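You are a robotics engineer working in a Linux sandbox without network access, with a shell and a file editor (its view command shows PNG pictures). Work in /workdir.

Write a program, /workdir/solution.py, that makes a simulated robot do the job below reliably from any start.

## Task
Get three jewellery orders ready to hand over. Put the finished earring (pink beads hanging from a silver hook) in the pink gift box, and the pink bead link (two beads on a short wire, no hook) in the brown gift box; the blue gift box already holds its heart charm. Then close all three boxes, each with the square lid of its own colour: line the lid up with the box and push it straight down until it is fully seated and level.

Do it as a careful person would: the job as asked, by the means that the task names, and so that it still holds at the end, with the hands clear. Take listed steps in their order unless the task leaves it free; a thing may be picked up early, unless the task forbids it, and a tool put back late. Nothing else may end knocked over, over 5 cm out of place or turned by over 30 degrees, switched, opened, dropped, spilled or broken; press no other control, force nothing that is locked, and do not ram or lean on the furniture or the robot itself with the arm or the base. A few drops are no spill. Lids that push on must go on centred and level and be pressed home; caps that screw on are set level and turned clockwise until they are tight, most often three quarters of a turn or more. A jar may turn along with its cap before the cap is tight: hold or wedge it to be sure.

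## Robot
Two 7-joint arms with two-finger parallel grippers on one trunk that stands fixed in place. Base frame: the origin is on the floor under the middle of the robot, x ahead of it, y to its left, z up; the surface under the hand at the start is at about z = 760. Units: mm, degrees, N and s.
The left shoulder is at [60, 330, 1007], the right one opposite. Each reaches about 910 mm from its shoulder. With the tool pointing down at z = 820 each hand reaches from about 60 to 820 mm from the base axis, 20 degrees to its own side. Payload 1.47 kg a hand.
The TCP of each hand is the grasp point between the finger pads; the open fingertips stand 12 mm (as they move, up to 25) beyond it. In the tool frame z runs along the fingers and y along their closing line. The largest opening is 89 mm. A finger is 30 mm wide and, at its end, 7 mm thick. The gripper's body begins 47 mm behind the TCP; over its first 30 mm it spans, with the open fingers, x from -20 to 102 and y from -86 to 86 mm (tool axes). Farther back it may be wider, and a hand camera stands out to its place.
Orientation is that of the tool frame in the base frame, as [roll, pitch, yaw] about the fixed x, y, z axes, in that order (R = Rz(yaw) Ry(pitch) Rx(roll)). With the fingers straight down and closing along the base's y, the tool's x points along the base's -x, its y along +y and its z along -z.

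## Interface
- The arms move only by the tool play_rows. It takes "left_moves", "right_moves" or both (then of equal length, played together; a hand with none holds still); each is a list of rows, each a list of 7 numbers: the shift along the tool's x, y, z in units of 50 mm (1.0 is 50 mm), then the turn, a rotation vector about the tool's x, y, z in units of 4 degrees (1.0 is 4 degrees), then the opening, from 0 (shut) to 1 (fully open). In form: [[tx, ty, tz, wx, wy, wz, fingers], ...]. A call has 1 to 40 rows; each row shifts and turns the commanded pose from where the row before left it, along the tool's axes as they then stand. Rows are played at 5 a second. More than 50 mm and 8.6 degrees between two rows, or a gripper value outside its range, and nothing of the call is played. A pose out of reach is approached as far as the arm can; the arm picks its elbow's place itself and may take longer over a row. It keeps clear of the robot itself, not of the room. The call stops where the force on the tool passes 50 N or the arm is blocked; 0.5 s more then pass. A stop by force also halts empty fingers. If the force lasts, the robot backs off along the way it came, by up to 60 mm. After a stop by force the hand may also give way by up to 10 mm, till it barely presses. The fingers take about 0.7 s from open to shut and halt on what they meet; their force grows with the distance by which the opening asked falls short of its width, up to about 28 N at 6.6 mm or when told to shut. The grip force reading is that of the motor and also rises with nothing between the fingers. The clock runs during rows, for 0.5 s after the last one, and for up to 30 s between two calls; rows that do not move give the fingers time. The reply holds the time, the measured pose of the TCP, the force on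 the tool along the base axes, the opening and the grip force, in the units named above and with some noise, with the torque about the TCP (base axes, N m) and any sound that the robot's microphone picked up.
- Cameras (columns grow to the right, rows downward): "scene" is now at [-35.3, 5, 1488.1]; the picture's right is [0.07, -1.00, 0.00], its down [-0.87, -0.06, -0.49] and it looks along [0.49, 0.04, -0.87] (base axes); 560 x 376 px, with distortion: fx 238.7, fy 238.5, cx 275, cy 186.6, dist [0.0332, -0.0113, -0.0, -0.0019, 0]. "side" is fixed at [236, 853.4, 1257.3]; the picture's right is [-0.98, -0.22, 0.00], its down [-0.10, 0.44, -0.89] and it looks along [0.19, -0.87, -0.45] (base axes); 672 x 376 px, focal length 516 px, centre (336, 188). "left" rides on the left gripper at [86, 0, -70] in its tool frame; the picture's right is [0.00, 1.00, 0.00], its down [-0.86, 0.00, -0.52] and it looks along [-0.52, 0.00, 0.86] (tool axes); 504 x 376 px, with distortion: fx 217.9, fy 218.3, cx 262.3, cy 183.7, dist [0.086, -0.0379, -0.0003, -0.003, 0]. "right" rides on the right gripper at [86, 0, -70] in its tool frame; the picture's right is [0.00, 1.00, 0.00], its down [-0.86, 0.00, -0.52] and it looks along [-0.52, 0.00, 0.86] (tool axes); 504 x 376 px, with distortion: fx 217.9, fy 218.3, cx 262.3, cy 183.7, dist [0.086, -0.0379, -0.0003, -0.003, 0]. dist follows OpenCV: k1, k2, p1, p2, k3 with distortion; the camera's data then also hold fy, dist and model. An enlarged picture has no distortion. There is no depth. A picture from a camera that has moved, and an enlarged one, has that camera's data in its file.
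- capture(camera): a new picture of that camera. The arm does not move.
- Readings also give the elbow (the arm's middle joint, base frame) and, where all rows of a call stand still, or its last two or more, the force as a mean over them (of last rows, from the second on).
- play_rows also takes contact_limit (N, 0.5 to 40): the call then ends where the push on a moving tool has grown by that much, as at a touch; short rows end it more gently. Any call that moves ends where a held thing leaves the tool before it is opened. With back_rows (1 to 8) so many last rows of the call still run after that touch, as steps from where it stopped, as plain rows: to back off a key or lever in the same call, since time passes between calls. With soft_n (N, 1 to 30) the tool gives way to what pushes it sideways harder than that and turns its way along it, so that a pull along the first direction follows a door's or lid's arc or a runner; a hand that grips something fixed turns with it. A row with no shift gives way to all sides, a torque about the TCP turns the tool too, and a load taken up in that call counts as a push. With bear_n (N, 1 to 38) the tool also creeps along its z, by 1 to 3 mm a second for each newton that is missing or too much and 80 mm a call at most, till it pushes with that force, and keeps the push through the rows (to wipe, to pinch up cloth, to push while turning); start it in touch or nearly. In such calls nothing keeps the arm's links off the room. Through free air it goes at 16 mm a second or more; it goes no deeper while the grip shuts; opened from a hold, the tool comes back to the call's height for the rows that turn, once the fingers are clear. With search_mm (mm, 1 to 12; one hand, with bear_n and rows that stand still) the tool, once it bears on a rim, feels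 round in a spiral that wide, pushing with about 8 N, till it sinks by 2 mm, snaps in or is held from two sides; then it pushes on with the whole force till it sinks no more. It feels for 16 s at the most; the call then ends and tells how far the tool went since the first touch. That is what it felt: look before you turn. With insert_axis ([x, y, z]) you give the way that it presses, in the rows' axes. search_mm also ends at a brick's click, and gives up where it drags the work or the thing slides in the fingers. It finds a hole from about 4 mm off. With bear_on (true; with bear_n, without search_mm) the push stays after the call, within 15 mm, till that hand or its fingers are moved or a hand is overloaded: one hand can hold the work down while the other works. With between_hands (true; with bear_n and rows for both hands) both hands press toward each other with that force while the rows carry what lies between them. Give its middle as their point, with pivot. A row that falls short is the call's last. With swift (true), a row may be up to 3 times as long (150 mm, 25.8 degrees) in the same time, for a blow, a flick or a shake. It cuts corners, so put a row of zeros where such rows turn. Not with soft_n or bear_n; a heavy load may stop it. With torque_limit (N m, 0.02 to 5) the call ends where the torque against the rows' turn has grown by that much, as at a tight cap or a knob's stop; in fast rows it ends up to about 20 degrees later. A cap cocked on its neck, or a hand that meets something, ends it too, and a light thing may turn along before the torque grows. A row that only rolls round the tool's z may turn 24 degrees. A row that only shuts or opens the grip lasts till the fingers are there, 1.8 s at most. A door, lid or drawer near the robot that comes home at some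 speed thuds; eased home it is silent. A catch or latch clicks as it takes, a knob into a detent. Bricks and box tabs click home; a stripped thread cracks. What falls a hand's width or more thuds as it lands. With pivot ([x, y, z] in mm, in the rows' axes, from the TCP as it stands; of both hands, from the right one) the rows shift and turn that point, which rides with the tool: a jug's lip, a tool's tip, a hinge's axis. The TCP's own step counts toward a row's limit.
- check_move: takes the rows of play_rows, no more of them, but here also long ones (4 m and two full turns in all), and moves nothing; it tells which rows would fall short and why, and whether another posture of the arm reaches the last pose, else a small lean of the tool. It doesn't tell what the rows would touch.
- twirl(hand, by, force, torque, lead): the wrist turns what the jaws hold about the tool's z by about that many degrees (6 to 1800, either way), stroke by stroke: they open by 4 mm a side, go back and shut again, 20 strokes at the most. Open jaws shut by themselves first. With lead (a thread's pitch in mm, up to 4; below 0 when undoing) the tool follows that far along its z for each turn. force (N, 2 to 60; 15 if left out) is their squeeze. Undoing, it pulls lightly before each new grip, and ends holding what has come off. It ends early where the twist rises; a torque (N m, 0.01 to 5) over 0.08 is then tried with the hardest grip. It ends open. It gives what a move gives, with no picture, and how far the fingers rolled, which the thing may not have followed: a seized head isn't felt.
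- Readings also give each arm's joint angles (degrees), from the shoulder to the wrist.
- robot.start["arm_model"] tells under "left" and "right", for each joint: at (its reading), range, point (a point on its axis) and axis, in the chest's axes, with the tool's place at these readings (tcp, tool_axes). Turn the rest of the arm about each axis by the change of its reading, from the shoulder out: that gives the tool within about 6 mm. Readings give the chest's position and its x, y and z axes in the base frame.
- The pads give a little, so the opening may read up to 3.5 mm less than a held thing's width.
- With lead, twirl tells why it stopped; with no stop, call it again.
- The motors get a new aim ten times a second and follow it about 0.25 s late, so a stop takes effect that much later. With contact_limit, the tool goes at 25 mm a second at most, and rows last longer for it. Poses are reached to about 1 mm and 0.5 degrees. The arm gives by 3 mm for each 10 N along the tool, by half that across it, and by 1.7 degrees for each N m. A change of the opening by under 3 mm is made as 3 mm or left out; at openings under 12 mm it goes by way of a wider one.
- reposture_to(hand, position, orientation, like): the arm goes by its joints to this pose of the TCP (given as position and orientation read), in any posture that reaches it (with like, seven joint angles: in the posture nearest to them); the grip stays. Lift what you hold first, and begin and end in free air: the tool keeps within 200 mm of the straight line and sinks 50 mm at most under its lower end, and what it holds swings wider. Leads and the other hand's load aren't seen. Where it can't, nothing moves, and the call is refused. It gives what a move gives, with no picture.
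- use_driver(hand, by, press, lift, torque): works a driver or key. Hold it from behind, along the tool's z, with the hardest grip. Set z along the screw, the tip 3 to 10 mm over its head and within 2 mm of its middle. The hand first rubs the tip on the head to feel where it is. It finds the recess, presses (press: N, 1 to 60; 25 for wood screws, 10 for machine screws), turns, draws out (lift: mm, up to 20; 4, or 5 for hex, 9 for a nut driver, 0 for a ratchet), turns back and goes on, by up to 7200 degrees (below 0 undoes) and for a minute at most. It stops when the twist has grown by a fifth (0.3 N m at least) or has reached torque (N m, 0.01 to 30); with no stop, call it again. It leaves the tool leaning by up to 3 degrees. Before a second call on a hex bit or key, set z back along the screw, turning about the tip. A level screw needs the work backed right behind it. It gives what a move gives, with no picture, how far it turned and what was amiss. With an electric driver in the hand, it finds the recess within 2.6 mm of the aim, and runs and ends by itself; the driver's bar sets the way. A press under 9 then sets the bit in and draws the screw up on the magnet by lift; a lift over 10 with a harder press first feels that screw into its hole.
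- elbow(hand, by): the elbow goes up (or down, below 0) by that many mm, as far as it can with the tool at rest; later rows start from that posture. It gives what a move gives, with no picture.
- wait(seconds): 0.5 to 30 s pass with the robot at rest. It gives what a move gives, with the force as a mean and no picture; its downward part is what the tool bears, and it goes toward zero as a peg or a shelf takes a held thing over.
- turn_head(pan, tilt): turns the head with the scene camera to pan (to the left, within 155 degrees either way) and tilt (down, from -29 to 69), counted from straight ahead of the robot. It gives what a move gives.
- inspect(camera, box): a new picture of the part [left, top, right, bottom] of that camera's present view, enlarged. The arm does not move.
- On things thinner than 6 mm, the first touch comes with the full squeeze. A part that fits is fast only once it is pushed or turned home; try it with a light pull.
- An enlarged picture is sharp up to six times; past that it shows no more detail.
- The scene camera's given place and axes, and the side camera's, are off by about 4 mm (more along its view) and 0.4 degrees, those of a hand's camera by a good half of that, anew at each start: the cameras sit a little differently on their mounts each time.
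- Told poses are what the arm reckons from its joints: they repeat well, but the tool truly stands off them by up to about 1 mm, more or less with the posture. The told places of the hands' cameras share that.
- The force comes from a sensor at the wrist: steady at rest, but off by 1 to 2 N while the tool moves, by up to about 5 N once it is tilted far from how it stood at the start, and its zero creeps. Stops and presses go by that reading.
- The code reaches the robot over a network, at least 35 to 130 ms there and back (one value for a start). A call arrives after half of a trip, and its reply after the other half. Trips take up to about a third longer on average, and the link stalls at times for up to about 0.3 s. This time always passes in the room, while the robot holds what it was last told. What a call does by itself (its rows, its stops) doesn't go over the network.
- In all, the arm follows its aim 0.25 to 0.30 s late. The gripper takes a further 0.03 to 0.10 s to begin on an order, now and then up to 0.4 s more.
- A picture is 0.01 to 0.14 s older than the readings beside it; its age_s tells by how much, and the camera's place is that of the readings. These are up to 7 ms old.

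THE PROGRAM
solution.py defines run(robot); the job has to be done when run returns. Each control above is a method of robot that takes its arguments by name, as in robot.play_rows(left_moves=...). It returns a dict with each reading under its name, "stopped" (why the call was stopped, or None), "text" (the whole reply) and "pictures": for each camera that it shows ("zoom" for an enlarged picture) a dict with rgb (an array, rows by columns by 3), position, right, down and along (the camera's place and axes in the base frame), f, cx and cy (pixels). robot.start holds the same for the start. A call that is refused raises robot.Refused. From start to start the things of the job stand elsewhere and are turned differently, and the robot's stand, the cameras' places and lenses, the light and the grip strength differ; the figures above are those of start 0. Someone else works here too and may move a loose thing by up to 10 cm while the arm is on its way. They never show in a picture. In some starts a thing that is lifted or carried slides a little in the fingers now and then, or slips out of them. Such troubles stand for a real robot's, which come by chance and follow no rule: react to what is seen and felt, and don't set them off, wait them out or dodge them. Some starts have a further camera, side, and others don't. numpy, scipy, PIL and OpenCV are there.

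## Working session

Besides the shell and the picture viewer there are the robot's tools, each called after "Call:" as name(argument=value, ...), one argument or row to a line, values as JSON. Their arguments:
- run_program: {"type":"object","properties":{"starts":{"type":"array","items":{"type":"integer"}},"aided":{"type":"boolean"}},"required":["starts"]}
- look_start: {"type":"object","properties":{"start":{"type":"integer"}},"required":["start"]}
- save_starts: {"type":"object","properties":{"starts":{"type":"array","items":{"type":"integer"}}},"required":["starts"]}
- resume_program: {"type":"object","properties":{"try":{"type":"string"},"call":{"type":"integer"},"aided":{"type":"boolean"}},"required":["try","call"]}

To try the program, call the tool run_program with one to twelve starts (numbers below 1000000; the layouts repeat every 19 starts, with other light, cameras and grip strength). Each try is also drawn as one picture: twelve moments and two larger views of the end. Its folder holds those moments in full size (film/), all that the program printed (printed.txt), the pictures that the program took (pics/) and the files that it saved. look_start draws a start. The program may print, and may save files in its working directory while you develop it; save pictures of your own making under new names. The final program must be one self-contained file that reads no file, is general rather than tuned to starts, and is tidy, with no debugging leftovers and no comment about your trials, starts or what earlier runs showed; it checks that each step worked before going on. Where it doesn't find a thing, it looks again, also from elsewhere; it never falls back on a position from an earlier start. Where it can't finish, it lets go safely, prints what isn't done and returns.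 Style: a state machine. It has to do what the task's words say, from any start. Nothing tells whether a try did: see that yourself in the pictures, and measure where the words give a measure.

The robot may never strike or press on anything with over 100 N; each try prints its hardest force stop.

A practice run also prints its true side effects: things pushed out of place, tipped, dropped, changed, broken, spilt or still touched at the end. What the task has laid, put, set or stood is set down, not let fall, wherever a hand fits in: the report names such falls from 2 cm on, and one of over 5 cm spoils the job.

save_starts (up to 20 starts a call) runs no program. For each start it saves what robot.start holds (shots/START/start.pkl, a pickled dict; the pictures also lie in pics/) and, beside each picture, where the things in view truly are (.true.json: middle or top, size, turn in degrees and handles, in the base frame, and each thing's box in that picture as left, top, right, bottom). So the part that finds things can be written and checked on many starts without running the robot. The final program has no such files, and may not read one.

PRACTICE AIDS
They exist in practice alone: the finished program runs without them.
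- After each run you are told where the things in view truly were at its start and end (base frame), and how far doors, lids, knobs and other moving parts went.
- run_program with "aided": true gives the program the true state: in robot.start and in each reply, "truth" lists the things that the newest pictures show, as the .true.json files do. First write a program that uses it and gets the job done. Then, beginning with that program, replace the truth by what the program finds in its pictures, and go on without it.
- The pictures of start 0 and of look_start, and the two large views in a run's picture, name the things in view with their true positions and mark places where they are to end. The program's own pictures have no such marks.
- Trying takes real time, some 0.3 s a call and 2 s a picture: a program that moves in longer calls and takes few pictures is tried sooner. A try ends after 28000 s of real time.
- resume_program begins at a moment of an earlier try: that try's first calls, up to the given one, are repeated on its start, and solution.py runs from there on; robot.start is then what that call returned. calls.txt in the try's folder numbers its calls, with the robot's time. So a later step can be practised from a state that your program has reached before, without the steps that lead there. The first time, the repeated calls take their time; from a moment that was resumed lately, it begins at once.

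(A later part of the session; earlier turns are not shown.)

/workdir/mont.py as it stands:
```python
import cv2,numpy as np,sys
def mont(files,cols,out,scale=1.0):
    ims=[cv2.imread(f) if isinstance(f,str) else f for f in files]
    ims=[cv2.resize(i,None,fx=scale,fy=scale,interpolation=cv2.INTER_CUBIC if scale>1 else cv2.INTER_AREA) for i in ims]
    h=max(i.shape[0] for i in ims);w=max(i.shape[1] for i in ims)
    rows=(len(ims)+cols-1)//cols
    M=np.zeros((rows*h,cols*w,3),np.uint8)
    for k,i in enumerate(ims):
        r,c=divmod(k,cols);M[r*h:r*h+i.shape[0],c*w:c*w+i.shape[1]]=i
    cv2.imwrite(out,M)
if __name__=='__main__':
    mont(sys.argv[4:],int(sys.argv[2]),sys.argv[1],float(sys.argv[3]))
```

```bash
cd /workdir; P=runs/003_start0/pics; grep "^go" runs/003_start0/printed.txt | sed 's/stopped in.*got/STOP/; s/rot err//' | cut -c1-170; grep "joint angles" runs/003_start0/printed.txt | head -2; ls $P | grep png | tr '\n' ' '; python3 mont.py view/a.png 3 1 $(ls $P/*.png | grep -v /000)
```

```text
go right [ 300 -480 1050] -> [ 299.9 -480.5 1049.4]  [ 0.49 -0.21 -0.  ] F [0.4, 0.1, -0.1] op 88.7 0.0 stop None clk 2.4 [] 3.4s
go left [ 300  480 1050] -> [ 300.3  479.4 1050.2]  [ 0.14 -0.14 -0.2 ] F [0.0, -0.3, -0.2] op 88.7 0.1 stop None clk 5.5 [] 4.4s
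go right [ 535.9 -296.9  830. ] -> [ 535.1 -297.5  829. ]  [-0.43  0.56 -0.2 ] F [0.4, 0.0, -0.2] op 17.7 0.0 stop None clk 9.3 [] 3.2s
go right [ 535.9 -296.9  792. ] -> [ 536.4 -296.1  792.4]  [ 0.06 -0.31  0.4 ] F [0.0, 0.0, 0.2] op 17.7 0.0 stop None clk 10.1 [] 1.1s
go right [ 535.9 -296.9  780. ] -> [ 536.6 -297.2  785. ]  [ 0.06 -0.31  0.3 ] F [0.1, 0.0, 0.6] op 17.7 0.2 stop STOP clk 12.1 [] 2.7s
go right [ 535.9 -296.9  785.4] -> [ 535.2 -297.3  785.2]  [ 0.02  0.2  -0.2 ] F [0.1, 0.2, -0.1] op 17.7 0.1 stop None clk 12.8 [] 1.4s
go right [ 535.9 -296.9  785.4] -> [ 536.3 -296.6  785.5]  [ 0.06 -0.31 -0.1 ] F [-0.1, -0.1, 0.2] op 5.5 27.4 stop None clk 14.2 [] 3.0s
go right [ 535.9 -296.9  830. ] -> [ 536.3 -297.5  830. ]  [-0.   0.  -0.1] F [0.3, 0.0, 0.1] op 5.5 26.8 stop None clk 15.5 [] 3.0s
go right [495.9 -72.2 830. ] -> [495.3 -71.1 830. ]  [-0.05 -0.09  0.2 ] F [0.3, 0.1, 0.0] op 5.5 26.9 stop None clk 17.9 [] 6.9s
go right [495.9 -72.2 791. ] -> [494.9 -72.6 790.3]  [-0.13  0.18 -0.1 ] F [-0.4, 0.4, 0.2] op 5.5 26.8 stop None clk 19.1 [] 3.5s
go right [495.9 -72.2 783. ] -> [497.8 -72.3 786.2]  [-0.13  0.18 -0.3 ] F [0.3, -0.1, 0.4] op 5.5 26.9 stop STOP clk 20.9 [] 4.5s
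go right [497.8 -72.3 787.2] -> [497.1 -72.  787.1]  [ 0.18 -0.09  0.3 ] F [0.2, 0.0, 0.0] op 15.9 0.1 stop None clk 22.2 [] 2.9s
go right [495.9 -72.2 845. ] -> [495.9 -73.  845.4]  [ 0.22 -0.23  0.2 ] F [0.1, 0.1, -0.2] op 15.9 0.0 stop None clk 23.6 [] 2.3s
go right [ 429. -323.  830.] -> [ 427.9 -322.7  830.5]  [-0.07  0.19 -0.3 ] F [0.6, -0.3, 0.0] op 88.7 0.1 stop None clk 25.7 [] 3.3s
go right [ 429.  -323.   780.1] -> [ 429.4 -322.7  780.6]  [-0.24  0.34 -0.2 ] F [0.0, 0.2, 0.1] op 88.7 0.0 stop None clk 27.2 [] 2.1s
go right [ 429.  -323.   780.1] -> [ 428.6 -323.4  779.3]  [ 0.2  -0.24  0.4 ] F [-0.2, 0.5, -0.3] op 88.7 0.0 stop None clk 28.1 [] 1.4s
go right [ 429.  -323.   780.1] -> [ 428.6 -323.3  780.2]  [-0.15 -0.16 -0.1 ] F [0.0, 0.1, 0.3] op 73.1 10.1 stop None clk 29.7 [] 3.3s
go right [ 429.  -323.   825.1] -> [ 429.8 -322.9  825.9]  [-0.13  0.06 -0.1 ] F [0.4, 0.5, 0.0] op 73.1 10.2 stop None clk 30.9 [] 3.5s
go right [523.3 -86.8 825.1] -> [523.  -86.1 824.7]  [0.05 0.09 0.  ] F [-0.2, 0.4, -0.1] op 73.1 10.1 stop None clk 33.4 [] 6.2s
go right [488.  -68.  812.1] -> [488.1 -68.3 812.8]  [ 0.22 -0.01 -0.  ] F [0.1, 0.0, 0.2] op 73.1 10.4 stop None clk 34.4 [] 2.4s
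go right [488.  -68.  812.1] -> [488.  -68.2 812.9]  [-0.26  0.14 -0.  ] F [0.3, 0.2, 0.1] op 73.1 10.6 stop None clk 35.2 [] 2.0s
go right [488.  -68.  790.1] -> [487.9 -67.4 805.5]  [-0.09  0.05 -0.  ] F [-0.2, -0.1, 0.1] op 73.1 10.6 stop STOP clk 37.2 [] 5.3s
go right [488.  -68.  785.1] -> [489.1 -67.2 791.6]  [-0.09 -0.18 -0.  ] F [-2.2, -2.1, 13.1] op 74.5 15.2 stop None clk 42.0 [] 13.5s
left_joint angles: [12.3, -47.1, -29.5, 135.9, -21.3, 87.3, -142.9]
right_joint angles: [40.4, -63.4, -41.3, 133.5, -36.5, 100.2, -123.7]
000_left.png 000_right.png 000_scene.png 000_side.png 005_scene.png 006_zoom.png 007_zoom.png 010_zoom.png 015_zoom.png 017_zoom.png 020_zoom.png 026_zoom.png 028_zoom.png 034_right.png 036_right.png 040_zoom.png 044_zoom.png 
```

View /workdir/view/a.png

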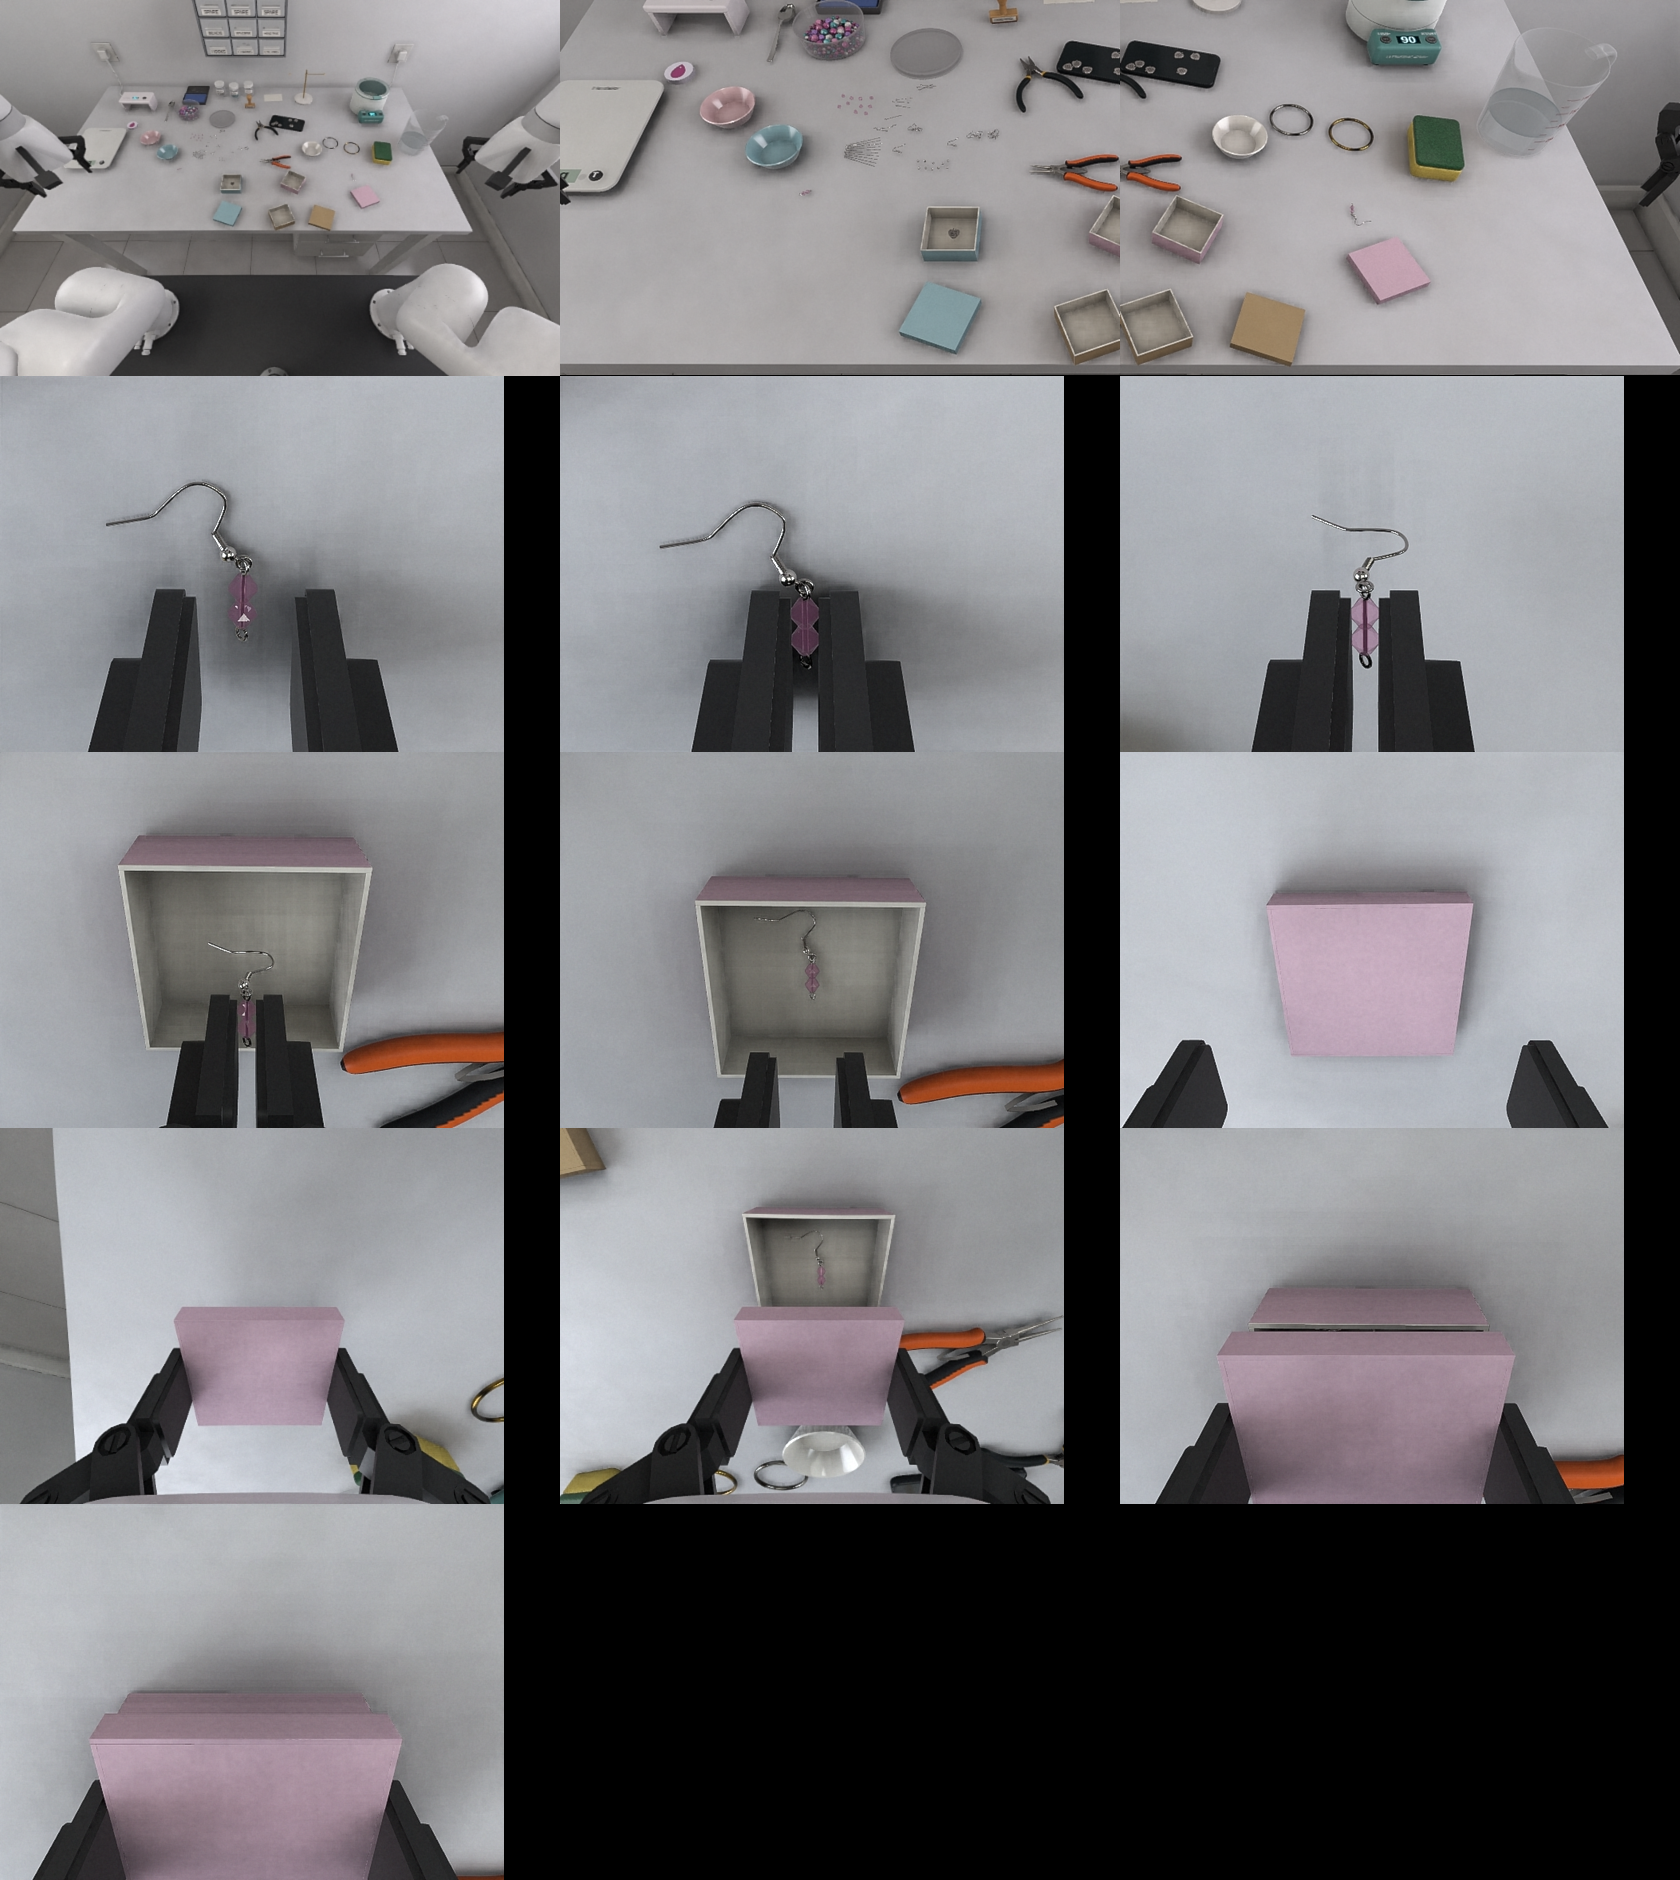

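```bash
cd /workdir; sed -n 28,40p runs/003_start0/calls.txt; cat > base.py <<'E'
import numpy as np, cv2, time
from scipy.spatial.transform import Rotation as Rot
def down(yaw):
    return Rot.from_euler('xyz',[180,0,180+yaw],degrees=True)
class H:
    def __init__(s,robot,last=None):
        s.r=robot; s.last=last or robot.start; s.op={'left':1.,'right':1.}
        s.cmd={h:s.pose(h) for h in ('left','right')}
    def pose(s,h):
        return np.array(s.last[h+'_position']),Rot.from_euler('xyz',s.last[h+'_orientation'],degrees=True)
    def rows(s,h,p,R,op,step=40,turn=8):
        p0,R0=s.cmd[h]; p=np.array(p,float)
        rv=(R0.inv()*R).as_rotvec(degrees=True)
        n=int(max(1,np.ceil(np.linalg.norm(p-p0)/step),np.ceil(np.linalg.norm(rv)/turn)))
        out=[]
        for i in range(n):
            Ri=R0*Rot.from_rotvec(rv*i/n,degrees=True)
            out.append(list(Ri.inv().apply((p-p0)/n)/50)+list(rv/n/4)+[op])
        return out
    def go(s,h,p,R,op=None,step=40,hold=0,**kw):
        if op is not None: s.op[h]=op
        rows=s.rows(h,p,R,s.op[h],step)+[[0]*6+[s.op[h]]]*hold
        t=time.time()
        s.last=s.r.play_rows(**{h+'_moves':rows},**kw)
        p1,R1=s.pose(h)
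        s.cmd[h]=(np.array(p,float),R)
        if s.last['stopped']:
            s.cmd[h]=(np.array([p[0],p[1],p1[2]]),R)
        print('go',h,np.round(p,1),'err',np.round(p1-p,1),np.round((R1*R.inv()).as_rotvec(degrees=True),2),'F',s.last[h+'_force'],s.last[h+'_torque'],'op',s.last[h+'_opening'],s.last[h+'_grasp_force'],'STOP' if s.last['stopped'] else '',s.last['clock'])
        return s.last
def tip(w):
    return -29.7+np.sqrt(55**2-(w/2-9)**2)
def show(r,names=('gift','bead'),near=None):
    print('   truth',[(t['name'],t['centre'],t.get('yaw'),t.get('tilt'),t.get('now')) for t in r.get('truth',[]) if t['name'].startswith(names) and (near is None or np.hypot(t['centre'][0]-near[0],t['centre'][1]-near[1])<40)])
E
cat base.py > solution.py; cat >> solution.py <<'E'
def run(robot):
    a=H(robot,robot.wait(seconds=0.5)); a.op['right']=70/88.7
    y=152-180;c=np.array([488,-68.])
    u=np.array([np.cos(np.radians(y)),np.sin(np.radians(y))]);v=np.array([-u[1],u[0]])
    for d,dy in (([0,0],6),([0,0],3),([4,0],0),([0,3],0),([-2,0],0),([0,-1.5],0)):
        print('TEST',d,dy)
        q=c+d[0]*u+d[1]*v
        a.go('right',[*q,810],down(y+dy))
        a.go('right',[*q,802],down(y+dy),step=1,contact_limit=8)
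        a.go('right',[*q,800],down(y+dy),step=1,contact_limit=8)
        show(robot.capture(camera='right'),('gift',),c)
        a.go('right',[*q,812],down(y+dy),step=3)
        r=robot.capture(camera='right');show(r,('gift',),c)
        b=[t for t in r['truth'] if t['name']=='gift box' and np.hypot(*(t['centre'][:2]-c))<30][0]
        c=np.array(b['centre'][:2]);y=b['yaw']-180
E
```

```text
28 30.9 s play_rows
29 30.9 s capture
30 33.4 s play_rows
31 33.4 s capture
32 34.4 s play_rows
33 35.2 s play_rows
34 35.2 s inspect
35 37.2 s play_rows
36 42.0 s play_rows
37 42.0 s inspect
```

Call:
resume_program(
  try="runs/003_start0",
  call=33,
  aided=true,
)

```text
start 0: the program ran to its end; ended at 71 s after 37 calls; force stops 0; side effects: gift lid is still touched; picture: runs/004_start0/film.png
truly, at the start (base frame, mm): gift box middle [344.0, -22.0, 773.0], turned -69.0 degrees; gift box middle [488.0, -68.0, 773.0], turned 152.0 degrees; gift box lid middle [429.0, -323.0, 766.0], turned 111.0 degrees; gift box lid middle [345.0, -160.0, 766.0], turned 160.0 degrees; gift box lid middle [360.0, 162.0, 766.0], turned 70.0 degrees; gift box middle [480.0, 160.0, 773.0], turned -90.0 degrees; heart charm middle [489.0, 160.0, 762.0], turned -90.0 degrees; bead drop middle [529.0, -296.0, 763.0], turned to -60.6 degrees (shut -125.0, open 125.0); sorting dish middle [650.0, -150.0, 772.0], turned -90.0 degrees; round-nose pliers handle middle [582.0, -5.0, 766.0], turned to -0.0 degrees (shut 0.0, open 15.0); round-nose pliers middle [607.0, -2.0, 766.0], turned -90.0 degrees; steel bangle middle [700.0, -235.0, 762.0], turned -90.0 degrees; brass bangle middle [670.0, -320.0, 762.0], turned -90.0 degrees; sponge middle [630.0, -430.0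, 776.0]; sorting dish middle [630.0, 430.0, 772.0], turned -90.0 degrees
truly, at the end (base frame, mm): gift box middle [344.0, -22.0, 773.0], turned -69.0 degrees; gift box middle [488.0, -66.0, 773.0], turned 152.0 degrees; gift box lid middle [487.0, -68.0, 800.0], turned 152.0 degrees; gift box lid middle [345.0, -160.0, 766.0], turned 160.0 degrees; gift box lid middle [360.0, 162.0, 766.0], turned 70.0 degrees; gift box middle [480.0, 160.0, 773.0], turned -90.0 degrees; bead drop middle [491.0, -67.0, 765.0], turned to -40.4 degrees (shut -125.0, open 125.0); round-nose pliers handle middle [582.0, -5.0, 766.0], turned to -0.0 degrees (shut 0.0, open 15.0); round-nose pliers middle [607.0, -2.0, 766.0], turned -90.0 degrees; sorting dish middle [650.0, -150.0, 772.0], turned -90.0 degrees; heart charm middle [489.0, 160.0, 762.0], turned -90.0 degrees; steel bangle middle [700.0, -235.0, 762.0], turned -90.0 degrees; brass bangle middle [670.0, -320.0, 762.0], turned -90.0 degrees; heart charm middle [803.0, -22.0, 770.0], turned 25.0 degrees; flat-nose pliers middle [789.0, 36.0, 765.0], turned -90.0 degrees; flat-nose pliers handle middle [784.0, 75.0, 764.0], turned to -0.0 degrees (shut 0.0, open 24.0)
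truly, parts that move: bead drop turns from -125 (shut) to 125 (open) degrees: -60.6 at the start, -60.6 to -13.7 on the way, -40.4 at the end; round-nose pliers handle turns from 0 (shut) to 15 (open) degrees: -0 at the start, -0 to -0 on the way, -0 at the end; kitchen scale tare button slides from 0 (shut) to 2 (open) mm: -0 at the start, -0 to -0 on the way, -0 at the end; cleaner time key slides from 0 (shut) to 2 (open) mm: -0 at the start, -0 to -0 on the way, -0 at the end; flat-nose pliers handle turns from 0 (shut) to 24 (open) degrees: -0 at the start, -0 to -0 on the way, -0 at the end
 812. ] err [-0.5  0.7 -0.5] [ 0.22 -0.01 -0.1 ] F [0.0, 0.0, 0.0] [0.01, 0.01, 0.01] op 73.1 11.0  54.9
   truth [('gift box', [489.0, -66.0, 773.0], 152.0, 0, None), ('gift box lid', [492.0, -68.0, 798.0], 152.0, 0, None)]
TEST [0, 3] 0
go right [490.4 -63.4 810. ] err [0.3 0.3 0.2] [ 0.22 -0.01 -0.1 ] F [0.1, 0.4, 0.0] [-0.05, 0.02, 0.02] op 73.1 10.2  55.7
go right [490.4 -63.4 802. ] err [0.3 0.6 2.9] [-0.18  0.09 -0.1 ] F [-1.2, -1.2, 6.0] [-0.24, 0.11, -0.01] op 73.7 11.3  57.9
go right [490.4 -63.4 800. ] err [0.3 0.8 3.4] [-0.09  0.05 -0.  ] F [0.4, 0.4, 6.8] [-0.21, 0.12, 0.01] op 73.7 11.3  58.8
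   truth [('gift box', [489.0, -66.0, 773.0], 152.0, 0, None), ('gift box lid', [491.0, -63.0, 791.0], 152.0, 2, None)]
go right [490.4 -63.4 812. ] err [-0.7 -0.1  0.1] [ 0.22 -0.01 -0.1 ] F [0.0, 0.0, 0.1] [-0.01, 0.01, 0.0] op 73.1 10.0  60.2
   truth [('gift box', [489.0, -66.0, 773.0], 152.0, 0, None), ('gift box lid', [490.0, -64.0, 799.0], 152.0, 2, None)]
TEST [-2, 0] 0
go right [487.2 -65.1 810. ] err [ 0.3  0.1 -0.3] [ 0.14  0.04 -0.1 ] F [0.2, 0.1, 0.2] [-0.02, 0.05, 0.01] op 73.1 10.1  61.1
go right [487.2 -65.1 802. ] err [0.1 0.7 2.3] [ 0.31 -0.28  0.  ] F [0.0, -0.1, 4.4] [0.01, -0.07, -0.01] op 73.7 11.0  63.2
go right [487.2 -65.1 800. ] err [0.5 1.2 4. ] [ 0.31 -0.28  0.  ] F [-0.5, -0.6, 7.5] [-0.04, -0.03, 0.0] op 73.7 12.0  64.2
   truth [('gift box', [489.0, -66.0, 773.0], 152.0, 0, None), ('gift box lid', [488.0, -64.0, 792.0], 152.0, 1, None)]
go right [487.2 -65.1 812. ] err [-0.7  0.3 -0.2] [ 0.18  0.13 -0.1 ] F [-0.1, -0.1, 0.1] [0.01, -0.01, 0.0] op 73.7 10.4  65.6
   truth [('gift box', [488.0, -67.0, 773.0], 152.0, 0, None), ('gift box lid', [487.0, -65.0, 799.0], 152.0, 1, None)]
TEST [0, -1.5] 0
go right [487.3 -68.3 810. ] err [-0.3  0.3 -0.3] [ 0.14  0.04 -0.1 ] F [0.0, 0.0, -0.2] [-0.01, 0.02, 0.01] op 73.7 9.9  66.4
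go right [487.3 -68.3 802. ] err [0.7 1.  2.6] [ 0.62 -0.11 -0.1 ] F [0.1, -0.2, 4.7] [0.14, 0.0, -0.02] op 73.7 10.3  68.6
go right [487.3 -68.3 800. ] err [0.8 1.3 3.2] [ 0.71 -0.15 -0.1 ] F [0.2, 0.0, 5.6] [0.17, -0.01, -0.01] op 73.1 10.9  69.5
   truth [('gift box', [489.0, -65.0, 775.0], 152.0, 4, None), ('gift box lid', [488.0, -67.0, 791.0], 152.0, 1, None)]
go right [487.3 -68.3 812. ] err [-0.5 -0.1 -0.4] [ 0.22 -0.01 -0.1 ] F [0.0, 0.0, -0.1] [0.0, 0.02, 0.0] op 73.1 10.3  70.9
   truth [('gift box', [488.0, -66.0, 773.0], 152.0, 0, None), ('gift box lid', [487.0, -68.0, 800.0], 152.0, 0, None)]
```

```bash
cd /workdir; head -24 runs/004_start0/printed.txt | cut -c1-170
```

```text
TEST [0, 0] 6
go right [488. -68. 810.] err [ 0.   0.2 -0.4] [0.35 0.07 0.2 ] F [0.0, -0.3, 0.1] [0.05, 0.02, 0.0] op 73.1 10.7  37.0
go right [488. -68. 802.] err [-0.2  0.1  3.6] [0.26 0.11 0.1 ] F [0.3, 0.1, 0.9] [-0.03, 0.02, 0.01] op 73.1 10.3 STOP 39.2
go right [488. -68. 800.] err [-0.1  0.2  5.5] [0.22 0.02 0.1 ] F [0.0, -0.1, 1.4] [-0.09, 0.02, 0.0] op 73.1 10.3 STOP 40.9
   truth [('gift box', [488.0, -67.0, 773.0], 152.0, 0, None), ('gift box lid', [488.0, -68.0, 792.0], 158.0, 0, None)]
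go right [488. -68. 812.] err [-0.1  0.2 -0.4] [0.35 0.07 0.1 ] F [-0.3, -0.1, 0.0] [0.01, -0.03, 0.01] op 73.1 10.6  42.1
   truth [('gift box', [488.0, -67.0, 773.0], 152.0, 0, None), ('gift box lid', [488.0, -68.0, 798.0], 158.0, 0, None)]
TEST [0, 0] 3
go right [488. -67. 810.] err [-0.4  0.3  0. ] [ 0.22  0.01 -0.1 ] F [-0.3, 0.1, -0.3] [-0.01, -0.04, 0.0] op 73.1 10.4  42.9
go right [488. -67. 802.] err [0.1 0.7 3.7] [ 0.22  0.01 -0.1 ] F [0.0, -0.2, 1.4] [-0.06, 0.03, -0.01] op 73.1 10.4 STOP 45.5
go right [488. -67. 800.] err [0.1 0.6 5.7] [ 0.22  0.01 -0.1 ] F [0.2, -0.2, 1.6] [-0.03, 0.02, 0.01] op 73.1 10.4 STOP 47.1
   truth [('gift box', [489.0, -67.0, 773.0], 152.0, 0, None), ('gift box lid', [488.0, -66.0, 792.0], 155.0, 0, None)]
go right [488. -67. 812.] err [-0.2  0.3 -0.6] [ 0.27  0.1  -0.1 ] F [0.0, 0.0, 0.0] [0.01, 0.0, 0.0] op 73.1 10.4  48.3
   truth [('gift box', [489.0, -67.0, 773.0], 152.0, 0, None), ('gift box lid', [488.0, -67.0, 798.0], 155.0, 0, None)]
TEST [4, 0] 0
go right [492.5 -68.9 810. ] err [-0.8  0.7 -0.1] [ 0.22 -0.01 -0.  ] F [0.0, 0.3, 0.2] [-0.03, 0.0, 0.0] op 73.1 10.2  49.3
go right [492.5 -68.9 802. ] err [-0.   0.4  3.4] [ 0.14  0.04 -0.1 ] F [-0.2, -0.2, 1.5] [-0.04, 0.0, -0.01] op 73.1 10.8 STOP 51.8
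go right [492.5 -68.9 800. ] err [-0.   0.6  5.3] [ 0.14  0.04 -0.1 ] F [-0.6, -0.4, 1.9] [-0.02, 0.03, 0.0] op 73.1 10.6 STOP 53.7
   truth [('gift box', [489.0, -66.0, 773.0], 152.0, 0, None), ('gift box lid', [493.0, -68.0, 792.0], 152.0, 0, None)]
go right [492.5 -68.9 812. ] err [-0.5  0.7 -0.5] [ 0.22 -0.01 -0.1 ] F [0.0, 0.0, 0.0] [0.01, 0.01, 0.01] op 73.1 11.0  54.9
   truth [('gift box', [489.0, -66.0, 773.0], 152.0, 0, None), ('gift box lid', [492.0, -68.0, 798.0], 152.0, 0, None)]
TEST [0, 3] 0
go right [490.4 -63.4 810. ] err [0.3 0.3 0.2] [ 0.22 -0.01 -0.1 ] F [0.1, 0.4, 0.0] [-0.05, 0.02, 0.02] op 73.1 10.2  55.7
go right [490.4 -63.4 802. ] err [0.3 0.6 2.9] [-0.18  0.09 -0.1 ] F [-1.2, -1.2, 6.0] [-0.24, 0.11, -0.01] op 73.7 11.3  57.9
```

```bash
cd /workdir; cat base.py > solution.py; cat >> solution.py <<'E'
import pickle
def run(robot):
    a=H(robot); log=[]
    def keep(tag,r,cam='zoom'):
        log.append(dict(tag=tag,pic=r['pictures'][cam],truth=r.get('truth'),last={k:v for k,v in a.last.items() if k not in('pictures','truth')}))
        return r
    R=a.rows('right',[300,-500,1060],down(-45),1,step=45);L=a.rows('left',[300,500,1060],down(45),1,step=45)
    n=max(len(R),len(L)); Z=[0]*6+[1]
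    a.last=robot.play_rows(left_moves=L+[Z]*(n-len(L)),right_moves=R+[Z]*(n-len(R)))
    a.cmd={h:a.pose(h) for h in ('left','right')}
    robot.turn_head(pan=0,tilt=55)
    T=[]
    for t in keep('scene',robot.capture(camera='scene'),'scene')['truth']: T.append(t)
    for v in (110,185):
        for u in (80,200,320):
            T+=keep('tile',robot.inspect(camera='scene',box=[u,v,u+140,v+94]))['truth']
    def first(name,key):
        c=[t for t in T if t['name']==name]
        return min(c,key=key) if c else None
    B=[116,60,408,278]
    def over(h,t,yaw,z,tag):
        a.go(h,[*t['centre'][:2],z],down(yaw),step=45)
        keep(tag+'_'+h,robot.inspect(camera=h,box=B))
    for h,s,jew in (('right',-1,'bead drop'),('left',1,'bead link')):
        t=first(jew,lambda t:0)
        if t:
            a.go(h,[*t['centre'][:2],900],down(s*45),step=45)
            over(h,t,s*45,835,'jewel')
            keep('jewelzoom_'+h,robot.inspect(camera=h,box=[199,110,325,204]))
        else: print('no',jew)
        t=first('gift box lid',lambda t:-s*t['centre'][1])
        y=s*((s*t['yaw']-20)%90+20)
        a.go(h,[*t['centre'][:2],880],down(y),step=45)
        over(h,t,y,830,'lid')
        t=first('gift box',lambda t:-s*t['centre'][1])
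        y=s*((s*t['yaw']-20)%90+20)
        over(h,t,y,840,'box')
        over(h,t,y+s*70,840,'box')
        over(h,t,y+s*140,840,'box')
        if h=='right':
            a.go(h,[300,-500,1060],down(-90),step=45)
    pickle.dump(log,open('log.pkl','wb'))
E
```

```text
(no output)
```

Call:
run_program(
  starts=[1,2,3,4,5,6,7,8,9,10],
  aided=true,
)

```text
start 1: the program ran to its end; ended at 36 s after 32 calls; force stops 0; side effects: none; picture: runs/005_start1/film.png
truly, at the start (base frame, mm): bead link middle [592.0, 236.0, 763.0], turned 108.0 degrees; gift box middle [379.0, 83.0, 773.0], turned -172.0 degrees; gift box middle [491.0, -14.0, 773.0], turned -89.0 degrees; gift box lid middle [498.0, -112.0, 766.0], turned 118.0 degrees; gift box lid middle [364.0, -8.0, 766.0], turned 87.0 degrees; gift box lid middle [420.0, 494.0, 766.0], turned 90.0 degrees; gift box middle [480.0, 160.0, 773.0], turned -90.0 degrees; sorting dish middle [630.0, 430.0, 772.0], turned -90.0 degrees; heart charm middle [489.0, 160.0, 762.0], turned -90.0 degrees; round-nose pliers handle middle [582.0, -5.0, 766.0], turned to -0.0 degrees (shut 0.0, open 15.0); sorting dish middle [650.0, -150.0, 772.0], turned -90.0 degrees; round-nose pliers middle [607.0, -1.0, 766.0], turned -90.0 degrees; sorting dish middle [710.0, 520.0, 772.0], turned -90.0 degrees; bead tub lid middle [851.0, 242.0, 764.0], turned -90.0 degrees; flat-nose pliers handle middle [784.0, 75.0, 764.0], turned to -0.0 degrees (shut 0.0, open 24.0); steel bangle middle [700.0, -235.0, 762.0], turned -90.0 degrees
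truly, at the end (base frame, mm): bead link middle [592.0, 236.0, 763.0], turned 108.0 degrees; gift box middle [379.0, 83.0, 773.0], turned -172.0 degrees; gift box middle [491.0, -14.0, 773.0], turned -89.0 degrees; gift box lid middle [421.0, -112.0, 766.0], turned 118.0 degrees; gift box lid middle [364.0, -8.0, 766.0], turned 87.0 degrees; gift box lid middle [420.0, 494.0, 766.0], turned 90.0 degrees; gift box middle [480.0, 160.0, 773.0], turned -90.0 degrees; heart charm middle [489.0, 160.0, 762.0], turned -90.0 degrees; round-nose pliers handle middle [582.0, -5.0, 766.0], turned to -0.0 degrees (shut 0.0, open 15.0); round-nose pliers middle [607.0, -1.0, 766.0], turned -90.0 degrees; sorting dish middle [630.0, 430.0, 772.0], turned -90.0 degrees; flat-nose pliers handle middle [784.0, 75.0, 764.0], turned to -0.0 degrees (shut 0.0, open 24.0); flat-nose pliers middle [789.0, 36.0, 765.0], turned -90.0 degrees; sorting dish middle [650.0, -150.0, 772.0], turned -90.0 degrees; heart charm middle [810.0, 9.0, 770.0], turned -172.0 degrees; heart charm middle [803.0, -22.0, 770.0], turned 25.0 degrees
truly, parts that move: round-nose pliers handle turns from 0 (shut) to 15 (open) degrees: -0 at the start, -0 to -0 on the way, -0 at the end; flat-nose pliers handle turns from 0 (shut) to 24 (open) degrees: -0 at the start, -0 to -0 on the way, -0 at the end; kitchen scale tare button slides from 0 (shut) to 2 (open) mm: -0 at the start, -0 to -0 on the way, -0 at the end
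no bead drop
go right [ 498. -112.  880.] err [-0.4 -1.8 -0.2] [-0.08 -0.27  0.1 ] F [0.0, 0.0, 0.0] [0.0, 0.0, 0.01] op 88.8 0.1  8.3
go right [ 498. -112.  830.] err [-0.1 -1.9 -0.6] [-0.13 -0.18  0.1 ] F [-0.2, -0.2, 0.0] [0.03, -0.04, 0.01] op 88.8 0.0  9.3
go right [491. -14. 840.] err [-1.2 -1.9 -1.1] [-0.4  -0.01  0.4 ] F [-0.2, -0.4, 0.1] [0.06, -0.04, 0.01] op 88.8 0.1  10.9
go right [491. -14. 840.] err [-0.7 -1.4 -0.6] [-0.22  0.02  0.3 ] F [0.1, 0.2, -0.3] [-0.02, 0.02, 0.0] op 88.8 0.1  13.5
go right [491. -14. 840.] err [-1.  -1.4 -1.3] [-0.29 -0.12  0.2 ] F [0.0, 0.0, 0.1] [0.01, -0.01, 0.01] op 88.8 0.2  15.9
go right [ 300 -500 1060] err [-1.2 -1.6 -1.1] [ 0.1 -0.3 -0. ] F [0.1, 0.2, -0.6] [-0.02, 0.0, 0.0] op 88.8 0.1  20.2
go left [592. 236. 900.] err [1.3 1.5 0.6] [0.07 0.07 0.1 ] F [0.0, -0.2, 0.1] [0.04, 0.02, 0.0] op 88.8 0.1  23.6
go left [592. 236. 835.] err [1.5 1.5 0.2] [0.07 0.07 0.1 ] F [-0.1, 0.3, -0.1] [-0.05, 0.0, 0.0] op 88.8 0.0  24.7
go left [420. 494. 880.] err [-0.3  0.7 -0.1] [-0.2 -0.3  0.3] F [-0.1, -0.3, 0.3] [0.03, -0.01, 0.0] op 88.8 0.1  26.8
go left [420. 494. 830.] err [0.8 0.6 0.4] [-0.1 -0.1  0.2] F [-0.1, -0.2, 0.3] [0.03, -0.02, 0.0] op 88.8 0.1  27.8
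go left [480. 160. 840.] err [2.5 1.8 0. ] [ 0.1 -0.1  0.3] F [0.0, 0.1, 0.2] [-0.03, 0.0, 0.0] op 88.8 0.1  30.8
go left [480. 160. 840.] err [1.4 0.9 0.3] [ 0.25 -0.2   0.3 ] F [-0.2, 0.1, 0.4] [-0.02, -0.02, -0.01] op 88.8 0.1  34.0
go left [480. 160. 840.] err [2.1 0.6 0.6] [ 0.03 -0.28  0.5 ] F [0.0, 0.2, 0.1] [-0.04, 0.0, -0.01] op 88.8 0.2  36.4

start 2: the program ran to its end; ended at 35 s after 32 calls; force stops 0; side effects: none; picture: runs/005_start2/film.png
truly, at the start (base frame, mm): gift box middle [484.0, -137.0, 773.0], turned -130.0 degrees; gift box middle [387.0, 25.0, 773.0], turned -110.0 degrees; gift box lid middle [369.0, -221.0, 766.0], turned 11.0 degrees; gift box lid middle [473.0, -403.0, 766.0], turned -29.0 degrees; gift box lid middle [400.0, 371.0, 766.0], turned 8.0 degrees; gift box middle [480.0, 60.0, 773.0], turned -90.0 degrees; heart charm middle [489.0, 60.0, 762.0], turned -90.0 degrees; bead drop middle [527.0, -228.0, 763.0], turned to -60.6 degrees (shut -125.0, open 125.0); sorting dish middle [650.0, -250.0, 772.0], turned -90.0 degrees; round-nose pliers handle middle [582.0, -105.0, 766.0], turned to -0.0 degrees (shut 0.0, open 15.0); round-nose pliers middle [607.0, -102.0, 766.0], turned -90.0 degrees; sorting dish middle [630.0, 330.0, 772.0], turned -90.0 degrees; steel bangle middle [700.0, -335.0, 762.0], turned -90.0 degrees; brass bangle middle [670.0, -420.0, 762.0], turned -90.0 degrees; sponge middle [630.0, -530.0, 776.0]
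truly, at the end (base frame, mm): gift box middle [473.0, -80.0, 773.0], turned -130.0 degrees; gift box middle [387.0, 25.0, 773.0], turned -110.0 degrees; gift box lid middle [369.0, -221.0, 766.0], turned 11.0 degrees; gift box lid middle [473.0, -403.0, 766.0], turned -29.0 degrees; gift box lid middle [400.0, 371.0, 766.0], turned 8.0 degrees; gift box middle [480.0, 60.0, 773.0], turned -90.0 degrees; heart charm middle [489.0, 60.0, 762.0], turned -90.0 degrees; round-nose pliers handle middle [582.0, -105.0, 766.0], turned to -0.0 degrees (shut 0.0, open 15.0); round-nose pliers middle [607.0, -102.0, 766.0], turned -90.0 degrees; sorting dish middle [630.0, 330.0, 772.0], turned -90.0 degrees; bead drop middle [527.0, -228.0, 763.0], turned to -60.6 degrees (shut -125.0, open 125.0); flat-nose pliers handle middle [784.0, -25.0, 764.0], turned to -0.0 degrees (shut 0.0, open 24.0); flat-nose pliers middle [789.0, -64.0, 765.0], turned -90.0 degrees; sorting dish middle [650.0, -250.0, 772.0], turned -90.0 degrees; heart charm middle [810.0, -91.0, 770.0], turned -172.0 degrees; bead tub lid middle [851.0, 142.0, 764.0], turned -90.0 degrees
truly, parts that move: bead drop turns from -125 (shut) to 125 (open) degrees: -60.6 at the start, -60.6 to -60.6 on the way, -60.6 at the end; round-nose pliers handle turns from 0 (shut) to 15 (open) degrees: -0 at the start, -0 to -0 on the way, -0 at the end; kitchen scale tare button slides from 0 (shut) to 2 (open) mm: -0 at the start, -0 to -0 on the way, -0 at the end; flat-nose pliers handle turns from 0 (shut) to 24 (open) degrees: -0 at the start, -0 to -0 on the way, -0 at the end; hook eye turns from 0 (shut) to 70 (open) degrees: -0 at the start, -0 to -0 on the way, -0 at the end
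no bead drop
go right [ 473. -403.  880.] err [-1.1 -0.8 -1.5] [-0.29  0.5   0.1 ] F [-0.1, 0.3, -0.1] [-0.06, -0.03, 0.0] op 88.8 0.0  5.9
go right [ 473. -403.  830.] err [-0.1 -0.8 -1.1] [-0.22  0.01  0.2 ] F [0.1, -0.1, 0.0] [0.01, 0.02, 0.0] op 88.8 0.1  7.0
go right [ 484. -137.  840.] err [-0.7 -0.9 -2.5] [-0.65  0.16 -0.2 ] F [0.8, -0.5, -0.5] [0.04, 0.1, -0.01] op 88.8 0.0  8.8
go right [ 484. -137.  840.] err [-1.5  0.  -1.2] [-0.22 -0.03  0.1 ] F [-0.3, 0.7, -0.1] [-0.11, -0.02, 0.01] op 88.8 0.1  11.3
go right [ 484. -137.  840.] err [-1.2  0.1 -1.3] [-0.3  0.1  0.1] F [0.0, 0.2, 0.1] [-0.03, -0.01, 0.0] op 88.8 0.1  13.7
go right [ 300 -500 1060] err [-0.5  0.3 -0.5] [-0.2 -0.3  0.1] F [0.5, 0.3, 0.1] [-0.05, 0.07, -0.01] op 88.8 0.1  17.1
go left [749.  59. 900.] err [-25.   27.1   5.6] [0.28 0.14 0.  ] F [0.3, 0.2, -0.3] [-0.06, 0.04, -0.01] op 88.8 0.0  20.9
go left [749.  59. 835.] err [-25.5  26.7   6.1] [0.28 0.14 0.  ] F [0.1, -0.2, -0.1] [0.04, -0.01, -0.02] op 88.8 0.1  22.0
go left [400. 371. 880.] err [-26.   26.    7.6] [ 0.3   0.04 -0.  ] F [0.6, -0.2, 0.4] [0.04, 0.05, -0.01] op 88.8 0.0  25.0
go left [400. 371. 830.] err [-26.2  26.2   8.2] [ 0.3   0.04 -0.1 ] F [0.0, -0.2, 0.2] [0.01, -0.01, 0.0] op 88.8 0.1  25.9
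go left [480.  60. 840.] err [-24.5  27.3   6.6] [0.2 0.2 0.2] F [0.0, 0.2, 0.3] [-0.03, 0.0, 0.0] op 88.8 0.1  29.0
go left [480.  60. 840.] err [-24.7  26.    7.1] [ 0.07  0.19 -0.  ] F [0.2, -0.2, 0.2] [0.04, 0.03, 0.0] op 88.8 0.0  32.2
go left [480.  60. 840.] err [-25.1  26.3   6.9] [0.19 0.23 0.2 ] F [0.0, 0.2, 0.2] [-0.04, -0.04, -0.01] op 88.8 0.2  34.6

start 3: the program ran to its end; ended at 40 s after 36 calls; force stops 0; side effects: none; picture: runs/005_start3/film.png
truly, at the start (base frame, mm): gift box middle [449.0, -136.0, 773.0], turned 149.0 degrees; gift box middle [475.0, 103.0, 773.0], turned -79.0 degrees; gift box lid middle [583.0, -110.0, 766.0], turned 144.0 degrees; gift box lid middle [448.0, -347.0, 766.0], turned -82.0 degrees; gift box lid middle [601.0, 492.0, 766.0], turned -147.0 degrees; gift box middle [580.0, 160.0, 773.0], turned -90.0 degrees; heart charm middle [589.0, 160.0, 762.0], turned -90.0 degrees
truly, at the end (base frame, mm): gift box middle [449.0, -136.0, 773.0], turned 149.0 degrees; gift box middle [475.0, 103.0, 773.0], turned -79.0 degrees; gift box lid middle [583.0, -110.0, 766.0], turned 144.0 degrees; gift box lid middle [448.0, -347.0, 766.0], turned -82.0 degrees; gift box lid middle [601.0, 492.0, 766.0], turned -147.0 degrees; gift box middle [580.0, 160.0, 773.0], turned -90.0 degrees; heart charm middle [589.0, 160.0, 762.0], turned -90.0 degrees; round-nose pliers handle middle [682.0, -5.0, 766.0], turned to -0.0 degrees (shut 0.0, open 15.0); round-nose pliers middle [707.0, -1.0, 766.0], turned -90.0 degrees; sorting dish middle [730.0, 430.0, 772.0], turned -90.0 degrees; flat-nose pliers handle middle [884.0, 75.0, 764.0], turned to -0.0 degrees (shut 0.0, open 24.0); flat-nose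 pliers middle [889.0, 36.0, 765.0], turned -90.0 degrees; sorting dish middle [750.0, -150.0, 772.0], turned -90.0 degrees; bead tub lid middle [951.0, 242.0, 764.0], turned -90.0 degrees; phone middle [922.0, -54.0, 764.0], turned -105.0 degrees; sorting dish middle [810.0, 520.0, 772.0], turned -90.0 degrees
truly, parts that move: bead drop turns from -125 (shut) to 125 (open) degrees: -60.6 at the start, -60.6 to -60.6 on the way, -60.6 at the end; round-nose pliers handle turns from 0 (shut) to 15 (open) degrees: -0 at the start, -0 to -0 on the way, -0 at the end; cleaner time key slides from 0 (shut) to 2 (open) mm: -0 at the start, -0 to -0 on the way, -0 at the end; top drawer unit drawer slides from 0 (shut) to 455 (open) mm: 0 at the start, 0 to 0 on the way, 0 at the end; flat-nose pliers handle turns from 0 (shut) to 24 (open) degrees: -0 at the start, -0 to -0 on the way, -0 at the end; kitchen scale tare button slides from 0 (shut) to 2 (open) mm: -0 at the start, -0 to -0 on the way, -0 at the end
go right [ 531. -256.  900.] err [-1.4  0.4 -1.9] [-0.28  0.42  0.  ] F [-0.5, 0.0, -0.1] [-0.01, -0.07, -0.01] op 88.9 0.0  7.1
go right [ 531. -256.  835.] err [-1.1 -0.5 -1.8] [-0.21  0.35 -0.1 ] F [-0.5, -0.1, 0.1] [0.01, -0.07, 0.01] op 88.9 0.0  8.2
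go right [ 448. -347.  880.] err [-0.9 -0.4 -1.4] [-0.4  -0.06 -0.  ] F [0.1, -0.2, -0.2] [0.02, 0.02, 0.0] op 88.9 0.0  10.7
go right [ 448. -347.  830.] err [-1.5 -1.3 -1.9] [0.06 0.31 0.1 ] F [-0.1, -0.1, 0.0] [0.0, -0.03, 0.01] op 88.9 0.0  11.6
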